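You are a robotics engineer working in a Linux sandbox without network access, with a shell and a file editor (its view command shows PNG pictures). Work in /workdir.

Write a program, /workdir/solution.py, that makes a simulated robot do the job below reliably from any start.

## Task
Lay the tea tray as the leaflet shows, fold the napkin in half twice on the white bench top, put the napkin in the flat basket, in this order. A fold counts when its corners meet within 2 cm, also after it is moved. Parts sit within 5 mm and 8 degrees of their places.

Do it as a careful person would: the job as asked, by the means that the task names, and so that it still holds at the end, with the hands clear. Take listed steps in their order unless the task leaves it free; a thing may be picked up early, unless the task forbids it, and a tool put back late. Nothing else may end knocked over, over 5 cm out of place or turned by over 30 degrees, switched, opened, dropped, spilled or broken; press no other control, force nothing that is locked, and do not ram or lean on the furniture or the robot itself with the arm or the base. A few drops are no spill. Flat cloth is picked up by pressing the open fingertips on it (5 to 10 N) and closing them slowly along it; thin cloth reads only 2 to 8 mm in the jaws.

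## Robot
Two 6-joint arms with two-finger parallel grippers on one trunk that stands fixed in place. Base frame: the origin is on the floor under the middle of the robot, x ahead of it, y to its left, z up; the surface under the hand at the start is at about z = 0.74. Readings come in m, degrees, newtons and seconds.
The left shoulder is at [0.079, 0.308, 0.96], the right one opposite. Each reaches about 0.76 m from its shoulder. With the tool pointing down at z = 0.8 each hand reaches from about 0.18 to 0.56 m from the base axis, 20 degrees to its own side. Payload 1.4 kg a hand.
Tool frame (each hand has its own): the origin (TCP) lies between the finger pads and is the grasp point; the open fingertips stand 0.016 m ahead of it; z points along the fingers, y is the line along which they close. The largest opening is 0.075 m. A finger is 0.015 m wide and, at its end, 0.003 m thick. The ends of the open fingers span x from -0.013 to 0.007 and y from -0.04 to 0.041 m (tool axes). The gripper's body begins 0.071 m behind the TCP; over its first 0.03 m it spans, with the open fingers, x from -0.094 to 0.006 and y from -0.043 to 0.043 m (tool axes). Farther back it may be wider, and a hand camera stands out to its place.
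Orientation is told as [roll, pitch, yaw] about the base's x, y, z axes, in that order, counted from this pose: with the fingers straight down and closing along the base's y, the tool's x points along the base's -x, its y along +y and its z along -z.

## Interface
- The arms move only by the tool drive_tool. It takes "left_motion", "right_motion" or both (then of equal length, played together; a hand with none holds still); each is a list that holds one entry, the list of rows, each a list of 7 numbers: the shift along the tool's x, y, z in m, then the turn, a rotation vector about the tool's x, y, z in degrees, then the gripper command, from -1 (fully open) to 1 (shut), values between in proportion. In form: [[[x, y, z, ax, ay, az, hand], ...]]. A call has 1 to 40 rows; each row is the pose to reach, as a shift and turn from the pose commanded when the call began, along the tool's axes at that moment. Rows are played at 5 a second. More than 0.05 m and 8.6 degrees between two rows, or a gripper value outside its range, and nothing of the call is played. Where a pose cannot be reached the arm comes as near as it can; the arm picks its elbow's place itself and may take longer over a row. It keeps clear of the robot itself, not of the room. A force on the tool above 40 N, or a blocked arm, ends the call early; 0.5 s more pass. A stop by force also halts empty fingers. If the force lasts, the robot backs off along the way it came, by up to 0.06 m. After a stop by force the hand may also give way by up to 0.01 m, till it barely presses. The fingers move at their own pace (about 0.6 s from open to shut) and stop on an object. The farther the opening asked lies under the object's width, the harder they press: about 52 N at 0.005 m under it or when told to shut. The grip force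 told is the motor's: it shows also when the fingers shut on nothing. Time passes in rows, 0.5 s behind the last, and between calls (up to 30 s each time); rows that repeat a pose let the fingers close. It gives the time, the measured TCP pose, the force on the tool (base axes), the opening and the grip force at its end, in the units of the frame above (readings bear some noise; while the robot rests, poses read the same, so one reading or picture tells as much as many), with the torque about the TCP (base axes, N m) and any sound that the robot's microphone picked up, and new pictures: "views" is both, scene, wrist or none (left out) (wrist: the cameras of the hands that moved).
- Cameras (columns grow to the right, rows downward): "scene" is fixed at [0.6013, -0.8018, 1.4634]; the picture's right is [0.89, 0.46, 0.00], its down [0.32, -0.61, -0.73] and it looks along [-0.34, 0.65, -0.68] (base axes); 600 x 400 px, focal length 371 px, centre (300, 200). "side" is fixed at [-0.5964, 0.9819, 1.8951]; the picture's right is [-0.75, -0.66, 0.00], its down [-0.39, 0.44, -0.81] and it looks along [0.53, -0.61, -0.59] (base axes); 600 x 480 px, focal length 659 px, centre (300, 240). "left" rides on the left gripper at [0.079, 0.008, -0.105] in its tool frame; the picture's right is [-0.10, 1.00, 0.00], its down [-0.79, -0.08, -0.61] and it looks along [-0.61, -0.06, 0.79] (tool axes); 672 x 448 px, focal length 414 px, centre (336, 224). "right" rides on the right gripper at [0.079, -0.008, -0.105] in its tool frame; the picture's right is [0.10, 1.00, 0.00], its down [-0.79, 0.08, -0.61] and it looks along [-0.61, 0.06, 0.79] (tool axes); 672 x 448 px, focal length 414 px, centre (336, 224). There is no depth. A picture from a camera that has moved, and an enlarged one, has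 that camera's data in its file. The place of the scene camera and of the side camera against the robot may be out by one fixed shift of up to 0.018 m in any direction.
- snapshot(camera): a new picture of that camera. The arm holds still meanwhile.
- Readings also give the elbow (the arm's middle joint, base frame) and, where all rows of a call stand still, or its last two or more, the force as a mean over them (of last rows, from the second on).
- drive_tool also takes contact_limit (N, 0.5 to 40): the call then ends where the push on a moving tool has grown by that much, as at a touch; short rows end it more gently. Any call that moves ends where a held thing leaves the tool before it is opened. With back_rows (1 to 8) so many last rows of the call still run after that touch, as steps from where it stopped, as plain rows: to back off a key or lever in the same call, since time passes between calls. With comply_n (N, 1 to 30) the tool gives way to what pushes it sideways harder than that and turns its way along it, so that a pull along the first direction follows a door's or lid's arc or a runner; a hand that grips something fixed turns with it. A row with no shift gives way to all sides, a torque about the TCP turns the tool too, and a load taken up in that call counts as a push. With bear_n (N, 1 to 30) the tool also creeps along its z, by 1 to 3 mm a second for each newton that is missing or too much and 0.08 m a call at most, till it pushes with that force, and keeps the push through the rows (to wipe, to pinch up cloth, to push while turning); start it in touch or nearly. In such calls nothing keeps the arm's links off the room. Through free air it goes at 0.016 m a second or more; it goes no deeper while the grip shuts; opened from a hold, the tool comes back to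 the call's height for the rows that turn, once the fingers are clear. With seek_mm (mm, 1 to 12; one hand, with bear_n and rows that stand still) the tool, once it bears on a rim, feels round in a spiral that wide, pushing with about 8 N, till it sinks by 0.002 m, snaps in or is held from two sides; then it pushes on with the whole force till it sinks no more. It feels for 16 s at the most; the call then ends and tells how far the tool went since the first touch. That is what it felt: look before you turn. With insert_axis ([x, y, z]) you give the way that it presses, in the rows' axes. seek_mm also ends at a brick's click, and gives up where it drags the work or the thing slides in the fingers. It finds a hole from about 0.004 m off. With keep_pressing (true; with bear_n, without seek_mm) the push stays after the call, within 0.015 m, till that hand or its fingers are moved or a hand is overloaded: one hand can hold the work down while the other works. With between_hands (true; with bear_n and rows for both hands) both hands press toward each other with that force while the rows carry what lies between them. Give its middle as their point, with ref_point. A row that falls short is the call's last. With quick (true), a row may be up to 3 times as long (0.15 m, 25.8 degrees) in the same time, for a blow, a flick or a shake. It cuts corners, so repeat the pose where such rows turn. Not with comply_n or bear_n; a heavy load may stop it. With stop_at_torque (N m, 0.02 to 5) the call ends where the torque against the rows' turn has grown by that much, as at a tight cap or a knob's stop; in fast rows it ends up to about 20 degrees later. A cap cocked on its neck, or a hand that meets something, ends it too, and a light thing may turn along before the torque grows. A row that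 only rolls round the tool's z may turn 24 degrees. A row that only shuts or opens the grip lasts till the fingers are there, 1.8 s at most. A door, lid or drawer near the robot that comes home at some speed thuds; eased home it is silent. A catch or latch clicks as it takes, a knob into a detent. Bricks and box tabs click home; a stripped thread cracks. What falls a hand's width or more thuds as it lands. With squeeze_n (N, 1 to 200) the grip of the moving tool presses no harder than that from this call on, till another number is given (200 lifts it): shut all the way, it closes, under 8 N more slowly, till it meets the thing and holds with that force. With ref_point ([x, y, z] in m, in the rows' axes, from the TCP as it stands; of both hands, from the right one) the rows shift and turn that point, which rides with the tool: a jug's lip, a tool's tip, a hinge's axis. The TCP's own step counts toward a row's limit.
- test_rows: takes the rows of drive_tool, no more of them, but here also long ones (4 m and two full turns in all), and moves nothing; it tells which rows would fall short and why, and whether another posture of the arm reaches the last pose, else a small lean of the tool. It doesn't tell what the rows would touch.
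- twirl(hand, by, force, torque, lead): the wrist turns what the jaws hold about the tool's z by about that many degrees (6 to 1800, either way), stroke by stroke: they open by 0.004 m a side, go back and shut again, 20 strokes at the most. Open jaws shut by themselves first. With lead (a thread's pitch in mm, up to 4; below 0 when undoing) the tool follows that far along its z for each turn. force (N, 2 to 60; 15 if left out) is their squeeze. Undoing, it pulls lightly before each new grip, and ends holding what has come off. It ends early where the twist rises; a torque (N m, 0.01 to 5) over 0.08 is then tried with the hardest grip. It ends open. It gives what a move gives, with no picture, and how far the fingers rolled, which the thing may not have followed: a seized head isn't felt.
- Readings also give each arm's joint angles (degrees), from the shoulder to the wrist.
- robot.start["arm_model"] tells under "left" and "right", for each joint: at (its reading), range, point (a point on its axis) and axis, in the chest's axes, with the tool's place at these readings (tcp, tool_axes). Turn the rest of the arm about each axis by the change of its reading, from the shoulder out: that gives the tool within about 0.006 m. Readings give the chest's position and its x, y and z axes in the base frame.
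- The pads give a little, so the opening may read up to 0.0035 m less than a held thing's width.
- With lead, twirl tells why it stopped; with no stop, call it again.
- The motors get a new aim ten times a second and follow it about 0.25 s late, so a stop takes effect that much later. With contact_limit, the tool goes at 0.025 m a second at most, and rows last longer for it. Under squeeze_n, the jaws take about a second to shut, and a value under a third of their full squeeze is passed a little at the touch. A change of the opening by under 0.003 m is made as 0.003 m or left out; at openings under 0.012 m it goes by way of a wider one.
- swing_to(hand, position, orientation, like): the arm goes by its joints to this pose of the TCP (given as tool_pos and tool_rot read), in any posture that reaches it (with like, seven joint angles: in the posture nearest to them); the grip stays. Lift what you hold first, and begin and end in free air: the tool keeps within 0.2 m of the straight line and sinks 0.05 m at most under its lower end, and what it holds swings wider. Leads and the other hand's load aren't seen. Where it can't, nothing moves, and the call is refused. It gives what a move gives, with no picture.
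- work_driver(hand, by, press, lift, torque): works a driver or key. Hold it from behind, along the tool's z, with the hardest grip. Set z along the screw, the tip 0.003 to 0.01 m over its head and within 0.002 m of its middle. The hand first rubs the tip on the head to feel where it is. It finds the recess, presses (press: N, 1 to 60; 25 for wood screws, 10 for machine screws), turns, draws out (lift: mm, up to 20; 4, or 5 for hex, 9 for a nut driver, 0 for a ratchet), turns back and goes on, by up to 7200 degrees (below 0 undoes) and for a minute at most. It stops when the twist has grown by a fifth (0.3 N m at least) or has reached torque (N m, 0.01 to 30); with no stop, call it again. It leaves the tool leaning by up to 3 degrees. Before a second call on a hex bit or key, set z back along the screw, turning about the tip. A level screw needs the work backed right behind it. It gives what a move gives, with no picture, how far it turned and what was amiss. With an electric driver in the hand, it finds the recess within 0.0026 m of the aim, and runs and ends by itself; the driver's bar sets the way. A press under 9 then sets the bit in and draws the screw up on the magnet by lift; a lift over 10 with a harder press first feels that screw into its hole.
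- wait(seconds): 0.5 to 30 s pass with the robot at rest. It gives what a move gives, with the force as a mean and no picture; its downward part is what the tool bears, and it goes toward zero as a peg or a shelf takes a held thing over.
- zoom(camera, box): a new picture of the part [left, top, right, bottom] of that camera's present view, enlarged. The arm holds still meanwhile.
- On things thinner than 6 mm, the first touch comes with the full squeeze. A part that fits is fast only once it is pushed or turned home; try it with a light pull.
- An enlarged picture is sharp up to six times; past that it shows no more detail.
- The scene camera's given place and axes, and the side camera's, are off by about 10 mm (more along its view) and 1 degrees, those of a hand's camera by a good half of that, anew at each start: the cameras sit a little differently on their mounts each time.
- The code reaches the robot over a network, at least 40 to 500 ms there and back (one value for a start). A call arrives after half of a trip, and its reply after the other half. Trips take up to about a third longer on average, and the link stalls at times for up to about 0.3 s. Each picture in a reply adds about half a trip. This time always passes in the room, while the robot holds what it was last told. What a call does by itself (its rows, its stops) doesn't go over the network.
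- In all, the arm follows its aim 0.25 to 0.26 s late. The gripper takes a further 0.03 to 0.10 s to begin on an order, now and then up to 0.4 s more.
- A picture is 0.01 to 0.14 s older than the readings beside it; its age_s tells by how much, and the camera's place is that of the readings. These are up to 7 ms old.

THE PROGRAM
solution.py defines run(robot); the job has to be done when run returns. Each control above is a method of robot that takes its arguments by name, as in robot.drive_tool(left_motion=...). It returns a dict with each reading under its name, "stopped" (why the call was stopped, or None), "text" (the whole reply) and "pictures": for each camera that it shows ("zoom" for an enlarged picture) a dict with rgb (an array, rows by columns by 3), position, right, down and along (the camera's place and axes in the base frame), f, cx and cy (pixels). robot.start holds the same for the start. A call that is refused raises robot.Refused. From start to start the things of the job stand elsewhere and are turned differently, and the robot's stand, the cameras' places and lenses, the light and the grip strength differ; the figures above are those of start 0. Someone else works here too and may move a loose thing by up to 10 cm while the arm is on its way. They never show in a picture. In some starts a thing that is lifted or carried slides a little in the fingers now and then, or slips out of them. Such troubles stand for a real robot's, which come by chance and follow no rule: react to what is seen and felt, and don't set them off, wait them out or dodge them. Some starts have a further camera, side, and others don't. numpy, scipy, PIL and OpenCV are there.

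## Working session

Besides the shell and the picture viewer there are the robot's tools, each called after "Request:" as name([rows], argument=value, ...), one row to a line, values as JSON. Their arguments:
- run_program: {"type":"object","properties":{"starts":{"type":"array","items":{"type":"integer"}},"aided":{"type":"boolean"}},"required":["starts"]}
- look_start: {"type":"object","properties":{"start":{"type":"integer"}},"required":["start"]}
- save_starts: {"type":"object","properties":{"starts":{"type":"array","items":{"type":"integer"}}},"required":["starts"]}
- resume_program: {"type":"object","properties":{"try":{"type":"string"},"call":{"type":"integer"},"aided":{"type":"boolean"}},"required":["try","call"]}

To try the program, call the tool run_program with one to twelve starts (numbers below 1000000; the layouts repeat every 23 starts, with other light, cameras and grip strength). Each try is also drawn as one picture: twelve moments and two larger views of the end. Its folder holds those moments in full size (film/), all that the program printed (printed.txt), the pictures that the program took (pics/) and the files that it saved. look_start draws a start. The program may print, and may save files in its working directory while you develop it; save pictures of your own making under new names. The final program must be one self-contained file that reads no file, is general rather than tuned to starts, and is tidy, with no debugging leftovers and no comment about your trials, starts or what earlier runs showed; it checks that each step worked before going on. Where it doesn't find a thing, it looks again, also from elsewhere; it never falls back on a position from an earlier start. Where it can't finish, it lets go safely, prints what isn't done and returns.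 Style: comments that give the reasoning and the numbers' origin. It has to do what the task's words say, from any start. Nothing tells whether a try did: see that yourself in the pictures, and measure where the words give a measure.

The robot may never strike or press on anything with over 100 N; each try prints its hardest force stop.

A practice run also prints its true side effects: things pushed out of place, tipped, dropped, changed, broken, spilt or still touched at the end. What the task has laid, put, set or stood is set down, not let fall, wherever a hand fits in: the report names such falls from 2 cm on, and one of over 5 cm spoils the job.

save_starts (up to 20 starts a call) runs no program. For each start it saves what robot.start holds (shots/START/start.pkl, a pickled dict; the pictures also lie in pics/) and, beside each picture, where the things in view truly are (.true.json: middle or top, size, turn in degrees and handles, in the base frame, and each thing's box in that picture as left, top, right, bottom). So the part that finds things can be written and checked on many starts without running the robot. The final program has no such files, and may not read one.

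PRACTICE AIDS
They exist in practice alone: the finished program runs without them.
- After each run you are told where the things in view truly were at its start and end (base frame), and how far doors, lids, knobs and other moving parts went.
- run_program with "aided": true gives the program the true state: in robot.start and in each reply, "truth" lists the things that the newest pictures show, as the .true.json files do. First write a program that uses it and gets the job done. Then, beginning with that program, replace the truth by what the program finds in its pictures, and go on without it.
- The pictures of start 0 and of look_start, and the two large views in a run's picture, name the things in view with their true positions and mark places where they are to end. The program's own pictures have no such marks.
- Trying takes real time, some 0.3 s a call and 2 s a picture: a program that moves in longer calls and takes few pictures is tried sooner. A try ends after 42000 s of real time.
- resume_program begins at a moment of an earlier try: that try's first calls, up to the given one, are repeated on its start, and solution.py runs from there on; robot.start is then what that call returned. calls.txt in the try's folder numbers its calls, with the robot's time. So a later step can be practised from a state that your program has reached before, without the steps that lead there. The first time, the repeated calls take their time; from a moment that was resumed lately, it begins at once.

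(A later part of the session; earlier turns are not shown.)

```bash
cd /workdir && ls && wc -l src/*.py exp/*.py && cat exp/m.py && cat mk.sh build.sh
```

```text
build.sh
cal1.py
cal2.py
cal3.py
cal4.py
caldata.pkl
caldata2.pkl
dev_util.py
exp
fake.py
fing.pkl
fing.py
fr.py
lay.py
leaf.pkl
lib.py
mk.sh
pics
runs
seq.py
sh.py
shapes.pkl
shapeviews.pkl
shots
show.py
shp.py
shpfit.py
shut.py
solution.py
src
start0
stops.py
sv.py
t1.py
t10.py
t11.py
t12.py
t13.py
t14.py
t15.py
t16.py
t17.py
t18.py
t19.py
t2.py
t20.py
t21.py
t22.py
t23.py
t24.py
t25.py
t26.py
t27.py
t28.py
t29.py
t3.py
t30.py
t31.py
t32.py
t33.py
t34.py
t35.py
t36.py
t4.py
t5.py
t6.py
t7.py
t8.py
t9.py
v
    72 src/10_geometry.py
   147 src/20_arm.py
    94 src/25_body.py
   120 src/30_view.py
   243 src/35_calibrate.py
    98 src/40_shapes.py
   225 src/45_parts.py
    40 src/47_leaflet.py
   209 src/50_room.py
   113 src/60_survey.py
   385 src/70_tray.py
   144 src/80_napkin.py
    24 exp/a.py
    24 exp/b.py
    55 exp/base.py
    47 exp/c.py
     1 exp/cals.py
    40 exp/common.py
    19 exp/d.py
    26 exp/devlog.py
    30 exp/e.py
    22 exp/f.py
    11 exp/g.py
    87 exp/h.py
   106 exp/i.py
    39 exp/j.py
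    87 exp/k.py
    25 exp/kin.py
    11 exp/l.py
    98 exp/m.py
    21 exp/nap.py
  2663 total
def mv(room,robot,stages,*a,**k):
    ok=move_pinches(room,stages,*a,**k)
    if not ok: trace('stopped',[t[:60] for t in robot.extra()])
    return ok
def rep(s,ps): trace(s,*[x for p in ps for x in (p.arm.side[0],int(np.degrees(p.tilt)),((p.arm.tips()-p.tips)@np.c_[np.cross(p.inward,UP),p.inward,UP]*1e3).round(1),'roll %.1f'%np.degrees(np.arcsin(p.arm.pose()[1][:,1]@UP*np.sign(p.arm.pose()[1][:,1]@p.inward))),p.arm.force[2],p.arm.gap)])
def grab(room,robot,hems,w,arms,gap,tail,force,least,style=4):
    B=room.body
    ps=leaned(room,[pinch_at(a,at_height(h+w*(tail+gap/2),BENCH+.001),w,0.) for a,h in zip(arms,hems)],gap=gap); up=leaned(room,[p.shifted(.05*UP) for p in ps],gap=gap)
    for a in B.arms: room.follow(a,lifted(a,a.goal,.86))
    if len(arms)==1: room.park(B.other(arms[0]))
    for p in up:
        if not room.go(p.arm,p.posture(),gap): raise Trouble('no way to hover')
    def at(dz): return [p.shifted(dz*UP) for p in ps]
    mv(room,robot,[up,at(.012)],.012); B.settle(arms,.001,3); mv(room,robot,[at(.012),at(-.007)],.004)
    goals={a:a.goal for a in arms}; push={a:2. for a in arms}
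    def hold(gaps,share=1.,**k):
        sag={a:a.sag for a in arms}; n=len(gaps)
        ok=B.play({a:[goals[a]]*n for a in arms},{a:gaps for a in arms},{a:push[a]*share for a in arms},**k)
        for a in arms: a.sag=sag[a]
        return ok
    def bear(now):
        hold([now]*4,np.array([.4,.8,1,1]),squeeze_n=200)
        for _ in range(2):
            if all(abs(a.force[2]-force-2)<2 for a in arms): break
            for a in arms: push[a]=np.clip(push[a]+force+2-a.force[2],0,20)
            hold([now]*3)
        rep('press',ps); trace('push',[round(float(v),1) for v in push.values()])
    now=gap
    for _ in range(5):
        bear(now)
        if style=='slow': ok=hold([0],squeeze_n=7) and hold([0,0],squeeze_n=200)
        elif style=='sq': ok=hold([0],squeeze_n=30) and hold([0,0],squeeze_n=200)
        else: ok=hold(np.r_[np.arange(now-style/1e3,0.001,-style/1e3),0,0])
        if ok: break
        now=max(a.gap for a in arms); rep('halt',ps)
    rep('shut',ps); hold([0]*3,np.array([.6,.3,0])); floor={a:a.tips()[2]-.001 for a in arms}
    mv(room,robot,[at(-.007),at(.012)],.004); trace('up',[a.gap for a in arms])
    for a in arms: B.look(a)
    ps=[p._replace(tips=at_height(p.tips,floor[p.arm])) for p in ps]; room.floor=floor
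    if min(a.gap for a in arms)<least:
        unpinch(room,robot,at(.012),gap,0,.003); return None
    return at(.012)
def unpinch(room,robot,ps,gap,shift,level):
    B=room.body; arms=[p.arm for p in ps]; low=[p._replace(tips=at_height(p.tips,room.floor[p.arm]+level)) for p in ps]
    mv(room,robot,[ps,low],.004); gs=np.linspace(.012,gap,int(gap/.006))
    wide=[p.shifted(-shift*gap/2*p.inward) for p in low]
    mv(room,robot,[low,wide],count=len(gs),gaps={a:gs for a in arms})
    mv(room,robot,[wide,[p.shifted(.02*UP) for p in wide],leaned(room,[p.shifted(.07*UP) for p in wide],gap=gap)],.008)
    for a in arms: B.look(a)
def stages(room,ps,offs,origin,u,marks,rolls=(0,)):
    """offs: each hand's offset across u; marks (u,z)"""
    st=[tuple(ps)]; v=np.cross(UP,u)
    for a,z in marks:
        st.append(leaned(room,[p._replace(tips=at_height(origin+a*u+o*v,BENCH+z),yaw=p.yaw+wrapped(heading(u)-heading(p.inward))) for p,o in zip(st[-1],offs)],rad(rolls if z>.02 else [0])))
    return st

def lay(room,robot,ps,origin,w,L,pace,drag,floor=0.,level=.006,gap=.045):
    """origin: where the hems are to lie; w: inward (hand moves toward -w)"""
    arms=[p.arm for p in ps]; mid=np.mean([p.tips for p in ps],axis=0); offs=[(p.tips-mid)@np.cross(UP,ps[0].inward) for p in ps]; R=(0,-12,12,-24,24)
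    top=L+.014+(.03 if floor else 0)
    st=stages(room,ps,offs,mid,ps[0].inward,[(0,.06),(0,top)],R); st+=stages(room,st[-1],offs,origin,w,[(.02+drag if not floor else -.005,top)],R)[1:]; mv(room,robot,st,.014); nap(robot,'hang'); trace('held',[a.gap for a in arms]); shot(robot,origin+.07*UP,60)
    marks=[(-.02+drag,L-.002),(-.055+drag,L-.03),(-L+.025+drag,.045),(-L+.01,.018),(-L,.01)] if not floor else [(-.005,L+.012),(-.03,L-.004),(-.055,L-.035),(-L+.012,.025),(-L,.012)]
    st=stages(room,st[-1],offs,origin,w,[(a,z+floor) for a,z in marks],R); mv(room,robot,st[:3],pace); mv(room,robot,st[2:],.008); nap(robot,'laid')
    for a in arms: room.body.look(a)
    unpinch(room,robot,st[-1],gap,1,level+floor)
def run(robot):
    robot,room,n=setup(robot); B=room.body
    # f1: gap style dir pace drag | f2: gap style share pace drag | b: gap tail
    V={'100':((55,'slow',1,20,10),(55,'slow',.5,20,10),(55,-20)),'102':((55,'sq',-1,12,10),(55,'sq',.5,12,10),(55,8)),
       '107':((55,8,-1,30,25),(55,8,.35,30,25),(45,-10)),'111':((42,'slow',1,20,25),(75,'slow',.5,20,25),(65,-8))}[n]
    try:
        robot.tag='f1'; gap,style,d,pace,drag=V[0]; gap/=1e3
        for k in range(2):
            C=nap(robot,'start'); w=-d*unit(at_height((C[[3,2]]-C[[0,1]]).mean(0),0)); v=unit(at_height((C[[0,3]]-C[[1,2]]).mean(0),0))
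            ps=grab(room,robot,np.array([C[[0,3]].mean(0)-.024*v,C[[1,2]].mean(0)+.024*v]),w,B.arms,gap,-gap/2,8,.0005,style)
            if ps: break
        else: raise Trouble('missed')
        u1=d*flat(0); lay(room,robot,ps,at_height([.37-d*.076,C[:,1].mean()],BENCH),-u1,.133,pace/1e3,drag/1e3); C=nap(robot,'FOLD1'); shot(robot,C.mean(0)+.07*u1)
        robot.tag='f2'; gap,style,share,pace,drag=V[1]; gap/=1e3
        for k in range(2):
            C=nap(robot); w=-unit(at_height((C[[0,3]]-C[[1,2]]).mean(0),0)); u1=d*np.cross(UP,w); c=C.mean(0)+.15*(1-share)*u1
            ps=grab(room,robot,[c],w,[B.right],gap,-gap/2,8,.002,style)
            if ps: break
        else: raise Trouble('missed')
        lay(room,robot,ps,at_height([.37,c[1]-.09],BENCH),flat(-np.pi/2),.133,pace/1e3,drag/1e3,level=.008); C=nap(robot,'FOLD2'); shot(robot,C.mean(0)+.07*u1+[0,.07,0])
        robot.tag='b'; gap,tail=V[2]; gap/=1e3; tail/=1e3; w=flat(-np.pi/2)
        for k in range(2):
            C=nap(robot); hem=C.mean(0)+d*.074*flat(0)-.148*w
            ps=grab(room,robot,[hem],w,[B.right],gap,tail,8,.003,'slow')
            if ps: break
        else: raise Trouble('missed')
        b=room.basket; w=max((s*b.axes[:,i] for s in(1,-1) for i in(0,1)),key=lambda v:v@w)
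        lay(room,robot,ps,at_height(b.place,BENCH)+.072*w,w,.152-gap-tail+.005,.012,0,floor=.006,level=.008); nap(robot,'BASKET')
        room.peer(B.right,room.basket.place,30,0,.3)
    except Trouble as e: print('GAVE UP',robot.tag,e); trace('GAVE UP',e)
    except Exception:
        import traceback; trace(traceback.format_exc()); print('CRASH')
    finally: save_room(robot,room)
#!/bin/sh
cd /workdir; cat src/*.py exp/devlog.py exp/cals.py exp/nap.py "$@" > solution.py
#!/bin/bash
cd /workdir
if [ -z "$1" ]; then cat src/*.py > solution.py; else cat src/*.py exp/devlog.py "$@" > solution.py; fi
cat src/*.py > lib.py
python3 -c "import ast;ast.parse(open('solution.py').read())"; date
```

```bash
cd /workdir && cat src/80_napkin.py && cat exp/nap.py && cat exp/devlog.py
```

```text
# ---------------------------------------------------------------- the napkin

NAPKIN = Kind('napkin', None, [((0.14, 0.8), (-0.1, 0.035))], None)
NAPKIN_SIDE = 0.304
LAYER = 0.002
CLOTH_STEP = 0.002
CLOTH_GRID = grid_over([0.13, -0.62], [0.76, 0.42], CLOTH_STEP)


class Cloth:
    """The napkin's outline as seen from above, pieced together from pictures."""

    def __init__(self, room, views, level=BENCH + LAYER):
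        views = [view.without(room.parts) for view in views]
        red = sum(view.from_above(tint_of(view, NAPKIN), CLOTH_GRID, level) for view in views)
        shown = sum(view.from_above(view.clear, CLOTH_GRID, level) for view in views)
        # The tray's wood is reddish too.
        off_tray = (abs(room.tray.local(np.insert(CLOTH_GRID, 2, BENCH, axis=-1))[..., :2]) > TRAY_HALF + 0.008).any(axis=-1)
        self.seen, red = shown > 0.9, red * off_tray / np.maximum(shown, 0.9)
        # Closing by 14 mm takes out the white stripes.
        self.mask = cv2.morphologyEx((red > 0.5).astype(np.uint8), cv2.MORPH_CLOSE, np.ones((7, 7)))
        contour = max(cv2.findContours(self.mask, cv2.RETR_EXTERNAL, cv2.CHAIN_APPROX_NONE)[0], key=len, default=())
        if len(contour) < 60:
            raise Trouble('the napkin is not to be seen')
        columns, rows = contour[:, 0].T
        self.outline = np.insert(CLOTH_GRID[rows, columns], 2, BENCH, axis=1)
        self.sure = cv2.erode(self.seen.astype(np.uint8), np.ones((9, 9)))[rows, columns] > 0
        (x, y), _, degrees = cv2.minAreaRect(self.outline[:, :2].astype(np.float32))
        self.middle, self.axes = np.array([x, y, BENCH]), about_z(rad((degrees + 45) % 90 - 45))
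        self.size = np.ptp(self.outline @ self.axes, axis=0)[:2]

    def farthest(self, direction):
        return self.outline[(self.outline @ direction).argmax()]

    def hem(self, point, outward):
        """Where the line through a point leaves the outline in this direction."""
        near = self.outline[abs((self.outline - point) @ np.cross(UP, outward)) < 0.007]
        reach = (near - point) @ outward
        return point + np.median(reach[reach > reach.max() - 0.008]) * outward

    def middle_of_side(self, outward):
        """The point of a side that lies halfway between the two hems that meet it."""
        along = np.cross(UP, outward)
        ends = [self.hem(self.farthest(outward + way) - 0.018 * outward, way) for way in (along, -along)]
        return self.hem((ends[0] + ends[1]) / 2, outward)


def find_napkin(room, spot, level=BENCH + LAYER):
    """Look at the napkin, which lay about this spot, till all of its outline has been seen."""
    views = []
    for swing in (35, -20, 60, 0, -50, 30):
        arm = min(room.body.arms, key=lambda arm: arm.bearing(spot)[1])
        views += islice(looks_at(room, spot, [swing * -arm.sign], 0, 0.38), 1)
        with suppress(Trouble):
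            cloth = Cloth(room, views, level) if views else None
            if cloth and cloth.sure.mean() > 0.97:
                return cloth
            spot = cloth.outline[~cloth.sure].mean(axis=0) if cloth else spot
    raise Trouble('the napkin is not to be seen whole')


class Pinch(namedtuple('Pinch', 'arm tips yaw side tilt roll')):
    """A hand at the cloth's hem, known by the middle of its fingertips.

    The cloth lies to the left (side 1) or right (-1) of the hand's yaw; `roll` lowers the outer finger.
    """

    @property
    def inward(self):
        return flat(self.yaw + self.side * np.pi / 2)

    def shifted(self, by):
        return self._replace(tips=self.tips + by)

    def posture(self, seed=None):
        axes = turn(self.roll * np.cross(self.inward, UP)) @ hand_axes(self.yaw, self.tilt)
        return self.arm.solve(self.tips - FINGERTIP * axes[:, 2], axes, seed)


def pinch_at(arm, tips, inward, roll):
    side = min((1, -1), key=lambda side: abs(wrapped(heading(inward) - side * np.pi / 2 - arm.bearing(tips)[0])))
    return Pinch(arm, tips, heading(inward) - side * np.pi / 2, side, 0.0, roll)


def leaned(room, pinches, rolls=None, gap=0.0):
    """These pinches with the leans, nearest to their own, at which they are in easy reach and keep clear."""
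    choices = []
    for pinch in pinches:
        clearance, found = room.gauge(pinch.arm, alone=True), []
        for tilt, roll in product(rad(np.arange(0, 41, 8)), [pinch.roll] if rolls is None else rolls):
            option = pinch._replace(tilt=tilt, roll=roll)
            q = option.posture()
            if q is not None and q[2] > EASY_ELBOW and clearance(q, gap) > 0.003:
                cost = np.hypot(tilt - pinch.tilt, roll - pinch.roll) + 0.5 * np.hypot(tilt, roll - 0.15)
                found.append((cost + 4 * max(0, abs(q[5]) - 1.85), option, arm_balls(pinch.arm, q, gap)))
        choices.append(found)
    best, least = None, np.inf
    for pair in sorted(product(*choices), key=lambda pair: sum(choice[0] for choice in pair)):
        costs, options, balls = zip(*pair)
        if sum(costs) > least:
            break
        space = between(*balls) if len(balls) > 1 else 1.0
        if space > 0.012 and sum(costs) + 25 * max(0, 0.04 - space) < least:
            best, least = options, sum(costs) + 25 * max(0, 0.04 - space)
    if not best:
        raise Trouble('the hands do not reach the napkin there')
    return best


def between(one, other):
    """The least distance between two sets of balls."""
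    return (cdist(one[0], other[0]) - one[1][:, None] - other[1]).min()


def move_pinches(room, stages, step=0.015, gaps=None, count=None, **options):
    """Move the hands together through stages, each a pinch for every hand; the first is where they are."""
    tracks = {pinch.arm: [pinch.arm.goal] for pinch in stages[0]}
    for before, after in zip(stages, stages[1:]):
        rows = count or 1 + int(max(max(np.linalg.norm(b.tips - a.tips) / step,
                                        np.linalg.norm([b.yaw - a.yaw, b.tilt - a.tilt, b.roll - a.roll]) / rad(5))
                                    for a, b in zip(before, after)))
        for (a, b), t in product(zip(before, after), np.arange(1, rows + 1) / rows):
            pinch = Pinch(a.arm, *(x + t * (y - x) for x, y in zip(a[1:], b[1:])))
            tracks[a.arm].append(pinch.posture(tracks[a.arm][-1]))
            if tracks[a.arm][-1] is None:
                raise Trouble(f'the {a.arm.side} arm does not reach that far')
    return room.body.play({arm: track[1:] for arm, track in tracks.items()}, gaps, **options)


AIR_ROLLS = rad([-16, -6, 4, 14, 24])


def drape(room, pinches, marks):
    """Stages that take the line between the fingertips through marks: (its middle, its turn from now)."""
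    middle = np.mean([pinch.tips for pinch in pinches], axis=0)
    stages, last = [tuple(pinches)], (middle, 0.0)
    for mark in marks:
        count = 1 + int(max(np.linalg.norm(mark[0] - last[0]) / 0.1, abs(mark[1] - last[1]) / 0.5))
        for t in np.arange(1, count + 1) / count:
            place, angle = (x + t * (y - x) for x, y in zip(last, mark))
            stages.append(leaned(room, [now._replace(tips=place + about_z(angle) @ (first.tips - middle), yaw=first.yaw + angle)
                                        for first, now in zip(pinches, stages[-1])], AIR_ROLLS))
        last = mark
    return stages
import os
def setup(robot):
    robot=LOG[0]=Logged(robot); B=Body(robot); room=Room(B); n=os.getcwd().split('start')[-1]; c=CALS[n]
    for a in B.arms:
        o,sh,m,r=map(np.array,c[a.side]); a.offset,a.shift,a.mount,a.mount_axes=o,sh,m,turn(r); B.renew_aim(a)
    room.tray,room.basket=Tray(*c['marks'][0]),Basket(*c['marks'][1]); room.unknown=0; room.leaflet=Leaflet([.69,0,BENCH],0.,1.)
    K={'small cup':CUP,'tea tin':TIN,'tea strainer':STRAINER,'teapot lid':LID,'clay teapot':TEAPOT}
    for t in robot.start['truth']:
        if t['name'] in K:
            p=at_height(t['centre'],BENCH); R=about_z(rad(t['yaw']))
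            room.parts.append(Part(K[t['name']],p-R@[.022,.0145,0]*(t['name']=='clay teapot'),R))
    return robot,room,n
def nap(robot,label=''):
    for t in robot.last.get('truth',[]):
        if t['name']=='napkin':
            C=np.array(t['own_corners']); d=lambda i,j:((C[i]-C[j])*1e3).round().astype(int)[:2].tolist()
            if label: trace('NAP',label,'top %d'%((t['top_z']-BENCH)*1e3),'open',t['lies_open'],'x',d(3,0),d(2,1),'y',d(0,1),d(3,2),'max %d'%(cdist(C,C).max()*1e3),'z',((C[:,2]-BENCH)*1e3).round().astype(int))
            return C
def shot(robot,at,half=55):
    p=robot.start['pictures']['scene']; l=np.array([p['right'],p['down'],p['along']])@(at-p['position']); u=np.array([p['cx'],p['cy']])+p['f']*l[:2]/l[2]
    robot.zoom(camera='scene',box=[int(u[0]-1.5*half),int(u[1]-half),int(u[0]+1.5*half),int(u[1]+half)])
import pickle, time
class Logged:
    """dev only: records every call"""
    def __init__(s,robot):
        s.__dict__.update(r=robot,start=robot.start,Refused=robot.Refused,log=[],tag='',last=robot.start,truth={})
    def __getattr__(s,n):
        f=getattr(s.r,n)
        def call(**k):
            r=f(**k)
            if 'clock' in r: s.last=r
            rec={a:b for a,b in r.items() if a!='pictures'}
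            rec['pictures']={c:dict({a:b for a,b in p.items() if a!='rgb'},png=cv2.imencode('.png',np.asarray(p['rgb']))[1]) for c,p in r.get('pictures',{}).items()}
            s.log.append(dict(n=len(s.log)+1,call=n,args=k,tag=s.tag,r=rec))
            return r
        return call
    def extra(s): return [l for l in s.last['text'].split('\n') if not l.startswith(('left_','right_','chest','clock','left joints','right joints'))]
    def save(s,**k): pickle.dump(dict(start=s.start,log=s.log,**k),open('log.pkl','wb'))
LOG=[None]
def trace(*a):
    r=LOG[0]; print(len(r.log) if r else '',*[np.array2string(x,precision=3,suppress_small=True,separator=',').replace(' ','') if isinstance(x,np.ndarray) else x for x in a],file=TRACE)
    if r and a[0] in('HOP',): r.tag=a[1]
import sys,io
TRACE=open('trace.txt','w',buffering=1)

def save_room(robot,room):
    robot.save(cal={a.side:(a.offset,a.shift,a.mount,a.mount_axes) for a in room.body.arms},marks=[t and (*t.place[:2],t.yaw) for t in (room.tray,room.basket)])
```

Request:
run_program(starts=[100,102,107,111], aided=true)

```text
start 100: the program ran to its end; ended at 192 s after 112 calls; force stops 0; side effects: none; picture: runs/023_start100/film.png
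truly, at the start (base frame, m): tea tray middle [0.321, 0.421, 0.748], turned -77.0 degrees; clay teapot middle [0.54, 0.249, 0.773], turned 10.0 degrees; tea tin middle [0.62, 0.45, 0.774], turned -54.0 degrees; small cup middle [0.296, 0.226, 0.768], turned -7.0 degrees; small cup middle [0.508, -0.215, 0.768], turned -23.0 degrees; small cup middle [0.513, -0.429, 0.768], turned -31.0 degrees; tea strainer middle [0.602, -0.327, 0.758], turned 117.0 degrees; teapot lid middle [0.499, -0.301, 0.753], turned -85.0 degrees; napkin middle [0.384, -0.001, 0.74], its own corners [[0.229, 0.158, 0.742], [0.226, -0.145, 0.741], [0.53, -0.153, 0.741], [0.532, 0.149, 0.741]], 100% lying open; white bench top top [0.528, 0.0, 0.74], turned -90.0 degrees; napkin basket top [0.299, -0.322, 0.744], turned -93.0 degrees; flat basket middle [0.299, -0.322, 0.754], turned -93.0 degrees
truly, at the end (base frame, m): tea tray middle [0.321, 0.421, 0.748], turned -77.0 degrees; clay teapot middle [0.54, 0.249, 0.773], turned 10.0 degrees; tea tin middle [0.62, 0.45, 0.774], turned -54.0 degrees; small cup middle [0.296, 0.226, 0.768], turned -7.0 degrees; small cup middle [0.508, -0.215, 0.768], turned -23.0 degrees; small cup middle [0.513, -0.429, 0.768], turned -31.0 degrees; tea strainer middle [0.602, -0.327, 0.758], turned 117.0 degrees; teapot lid middle [0.499, -0.301, 0.753], turned -85.0 degrees; napkin middle [0.367, 0.014, 0.747], its own corners [[0.273, -0.03, 0.741], [0.293, -0.045, 0.745], [0.297, -0.064, 0.741], [0.308, -0.063, 0.741]], 29% lying open; white bench top top [0.528, 0.0, 0.74], turned -90.0 degrees; napkin basket top [0.299, -0.322, 0.744], turned -93.0 degrees; leaflet middle [0.759, 0.009, 0.873], turned -90.0 degrees; flat basket middle [0.299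, -0.322, 0.754], turned -93.0 degrees
GAVE UP b missed

start 102: the program ran to its end; ended at 111 s after 65 calls; force stops 0; side effects: none; picture: runs/023_start102/film.png
truly, at the start (base frame, m): tea tray middle [0.298, 0.346, 0.748], turned -91.0 degrees; clay teapot middle [0.528, 0.232, 0.773], turned -14.0 degrees; tea tin middle [0.709, 0.344, 0.774], turned 104.0 degrees; small cup middle [0.481, 0.455, 0.768], turned 46.0 degrees; small cup middle [0.549, -0.198, 0.768], turned 107.0 degrees; small cup middle [0.663, -0.268, 0.768], turned 169.0 degrees; tea strainer middle [0.456, -0.194, 0.758], turned 5.0 degrees; teapot lid middle [0.569, -0.456, 0.753], turned -9.0 degrees; napkin middle [0.384, -0.001, 0.74], its own corners [[0.229, 0.158, 0.742], [0.226, -0.145, 0.741], [0.53, -0.153, 0.741], [0.532, 0.149, 0.741]], 100% lying open; white bench top top [0.528, 0.0, 0.74], turned -90.0 degrees; napkin basket top [0.29, -0.309, 0.744], turned -86.0 degrees; flat basket middle [0.29, -0.309, 0.754], turned -86.0 degrees
truly, at the end (base frame, m): tea tray middle [0.298, 0.346, 0.748], turned -91.0 degrees; clay teapot middle [0.528, 0.232, 0.773], turned -14.0 degrees; tea tin middle [0.709, 0.344, 0.774], turned 104.0 degrees; small cup middle [0.481, 0.455, 0.768], turned 46.0 degrees; small cup middle [0.549, -0.198, 0.768], turned 107.0 degrees; small cup middle [0.663, -0.268, 0.768], turned 169.0 degrees; tea strainer middle [0.456, -0.194, 0.758], turned 5.0 degrees; teapot lid middle [0.569, -0.456, 0.753], turned -9.0 degrees; napkin middle [0.376, 0.014, 0.743], its own corners [[0.443, 0.171, 0.741], [0.443, -0.132, 0.741], [0.46, -0.113, 0.741], [0.447, 0.152, 0.741]], 52% lying open; white bench top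 top [0.528, 0.0, 0.74], turned -90.0 degrees; napkin basket top [0.29, -0.309, 0.744], turned -86.0 degrees; flat basket middle [0.29, -0.309, 0.754], turned -86.0 degrees; leaflet middle [0.723, 0.001, 0.873], turned -90.0 degrees
GAVE UP f2 missed

start 107: the program ran to its end; ended at 160 s after 106 calls; force stops 0; side effects: none; picture: runs/023_start107/film.png
truly, at the start (base frame, m): tea tray middle [0.349, 0.373, 0.748], turned -93.0 degrees; clay teapot middle [0.548, 0.276, 0.773], turned -7.0 degrees; tea tin middle [0.653, 0.472, 0.774], turned 126.0 degrees; small cup middle [0.346, 0.564, 0.768], turned 90.0 degrees; small cup middle [0.549, -0.23, 0.768], turned -78.0 degrees; small cup middle [0.615, -0.383, 0.768], turned 76.0 degrees; tea strainer middle [0.5, -0.408, 0.758], turned 124.0 degrees; teapot lid middle [0.671, -0.177, 0.753], turned -76.0 degrees; napkin middle [0.48, 0.044, 0.74], its own corners [[0.323, 0.2, 0.742], [0.324, -0.102, 0.741], [0.628, -0.106, 0.741], [0.627, 0.195, 0.741]], 100% lying open; white bench top top [0.578, 0.05, 0.74], turned -90.0 degrees; napkin basket top [0.351, -0.223, 0.744], turned -84.0 degrees; flat basket middle [0.351, -0.223, 0.754], turned -84.0 degrees
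truly, at the end (base frame, m): tea tray middle [0.349, 0.373, 0.748], turned -93.0 degrees; clay teapot middle [0.548, 0.276, 0.773], turned -7.0 degrees; tea tin middle [0.653, 0.472, 0.774], turned 126.0 degrees; small cup middle [0.346, 0.564, 0.768], turned 90.0 degrees; small cup middle [0.549, -0.23, 0.768], turned -78.0 degrees; small cup middle [0.615, -0.383, 0.768], turned 76.0 degrees; tea strainer middle [0.5, -0.408, 0.758], turned 124.0 degrees; teapot lid middle [0.671, -0.177, 0.753], turned -76.0 degrees; napkin middle [0.375, 0.037, 0.747], its own corners [[0.343, -0.019, 0.741], [0.367, -0.065, 0.741], [0.376, -0.057, 0.742], [0.349, -0.006, 0.741]], 28% lying open; white bench top top [0.578, 0.05, 0.74], turned -90.0 degrees; napkin basket top [0.351, -0.223, 0.744], turned -84.0 degrees; flat basket middle [0.351, -0.223, 0.754], turned -84.0 degrees
GAVE UP b missed

start 111: the program ran to its end; ended at 166 s after 95 calls; force stops 0; side effects: none; picture: runs/023_start111/film.png
truly, at the start (base frame, m): tea tray middle [0.363, 0.283, 0.748], turned -90.0 degrees; clay teapot middle [0.565, 0.188, 0.773], turned 3.0 degrees; tea tin middle [0.764, 0.268, 0.774], turned -118.0 degrees; small cup middle [0.487, 0.484, 0.768], turned 100.0 degrees; small cup middle [0.535, -0.304, 0.768], turned -117.0 degrees; small cup middle [0.53, -0.396, 0.768], turned -152.0 degrees; tea strainer middle [0.714, -0.318, 0.758], turned -98.0 degrees; teapot lid middle [0.741, -0.41, 0.753], turned -84.0 degrees; napkin middle [0.45, -0.064, 0.74], its own corners [[0.304, 0.103, 0.742], [0.284, -0.198, 0.741], [0.587, -0.225, 0.741], [0.607, 0.077, 0.741]], 100% lying open; white bench top top [0.578, -0.05, 0.74], turned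 -90.0 degrees; napkin basket top [0.342, -0.336, 0.744], turned -84.0 degrees; flat basket middle [0.342, -0.336, 0.754], turned -84.0 degrees
truly, at the end (base frame, m): tea tray middle [0.363, 0.283, 0.748], turned -90.0 degrees; clay teapot middle [0.565, 0.188, 0.773], turned 3.0 degrees; tea tin middle [0.764, 0.268, 0.774], turned -118.0 degrees; small cup middle [0.487, 0.484, 0.768], turned 100.0 degrees; small cup middle [0.535, -0.304, 0.768], turned -117.0 degrees; small cup middle [0.53, -0.396, 0.768], turned -152.0 degrees; tea strainer middle [0.714, -0.318, 0.758], turned -98.0 degrees; teapot lid middle [0.741, -0.41, 0.753], turned -84.0 degrees; napkin middle [0.367, -0.041, 0.745], its own corners [[0.284, -0.104, 0.741], [0.278, -0.082, 0.742], [0.309, -0.113, 0.742], [0.292, -0.106, 0.742]], 27% lying open; white bench top top [0.578, -0.05, 0.74], turned -90.0 degrees; napkin basket top [0.342, -0.336, 0.744], turned -84.0 degrees; flat basket middle [0.342, -0.336, 0.754], turned -84.0 degrees; leaflet middle [0.762, -0.048, 0.873], turned -92.0 degrees
GAVE UP b missed
```

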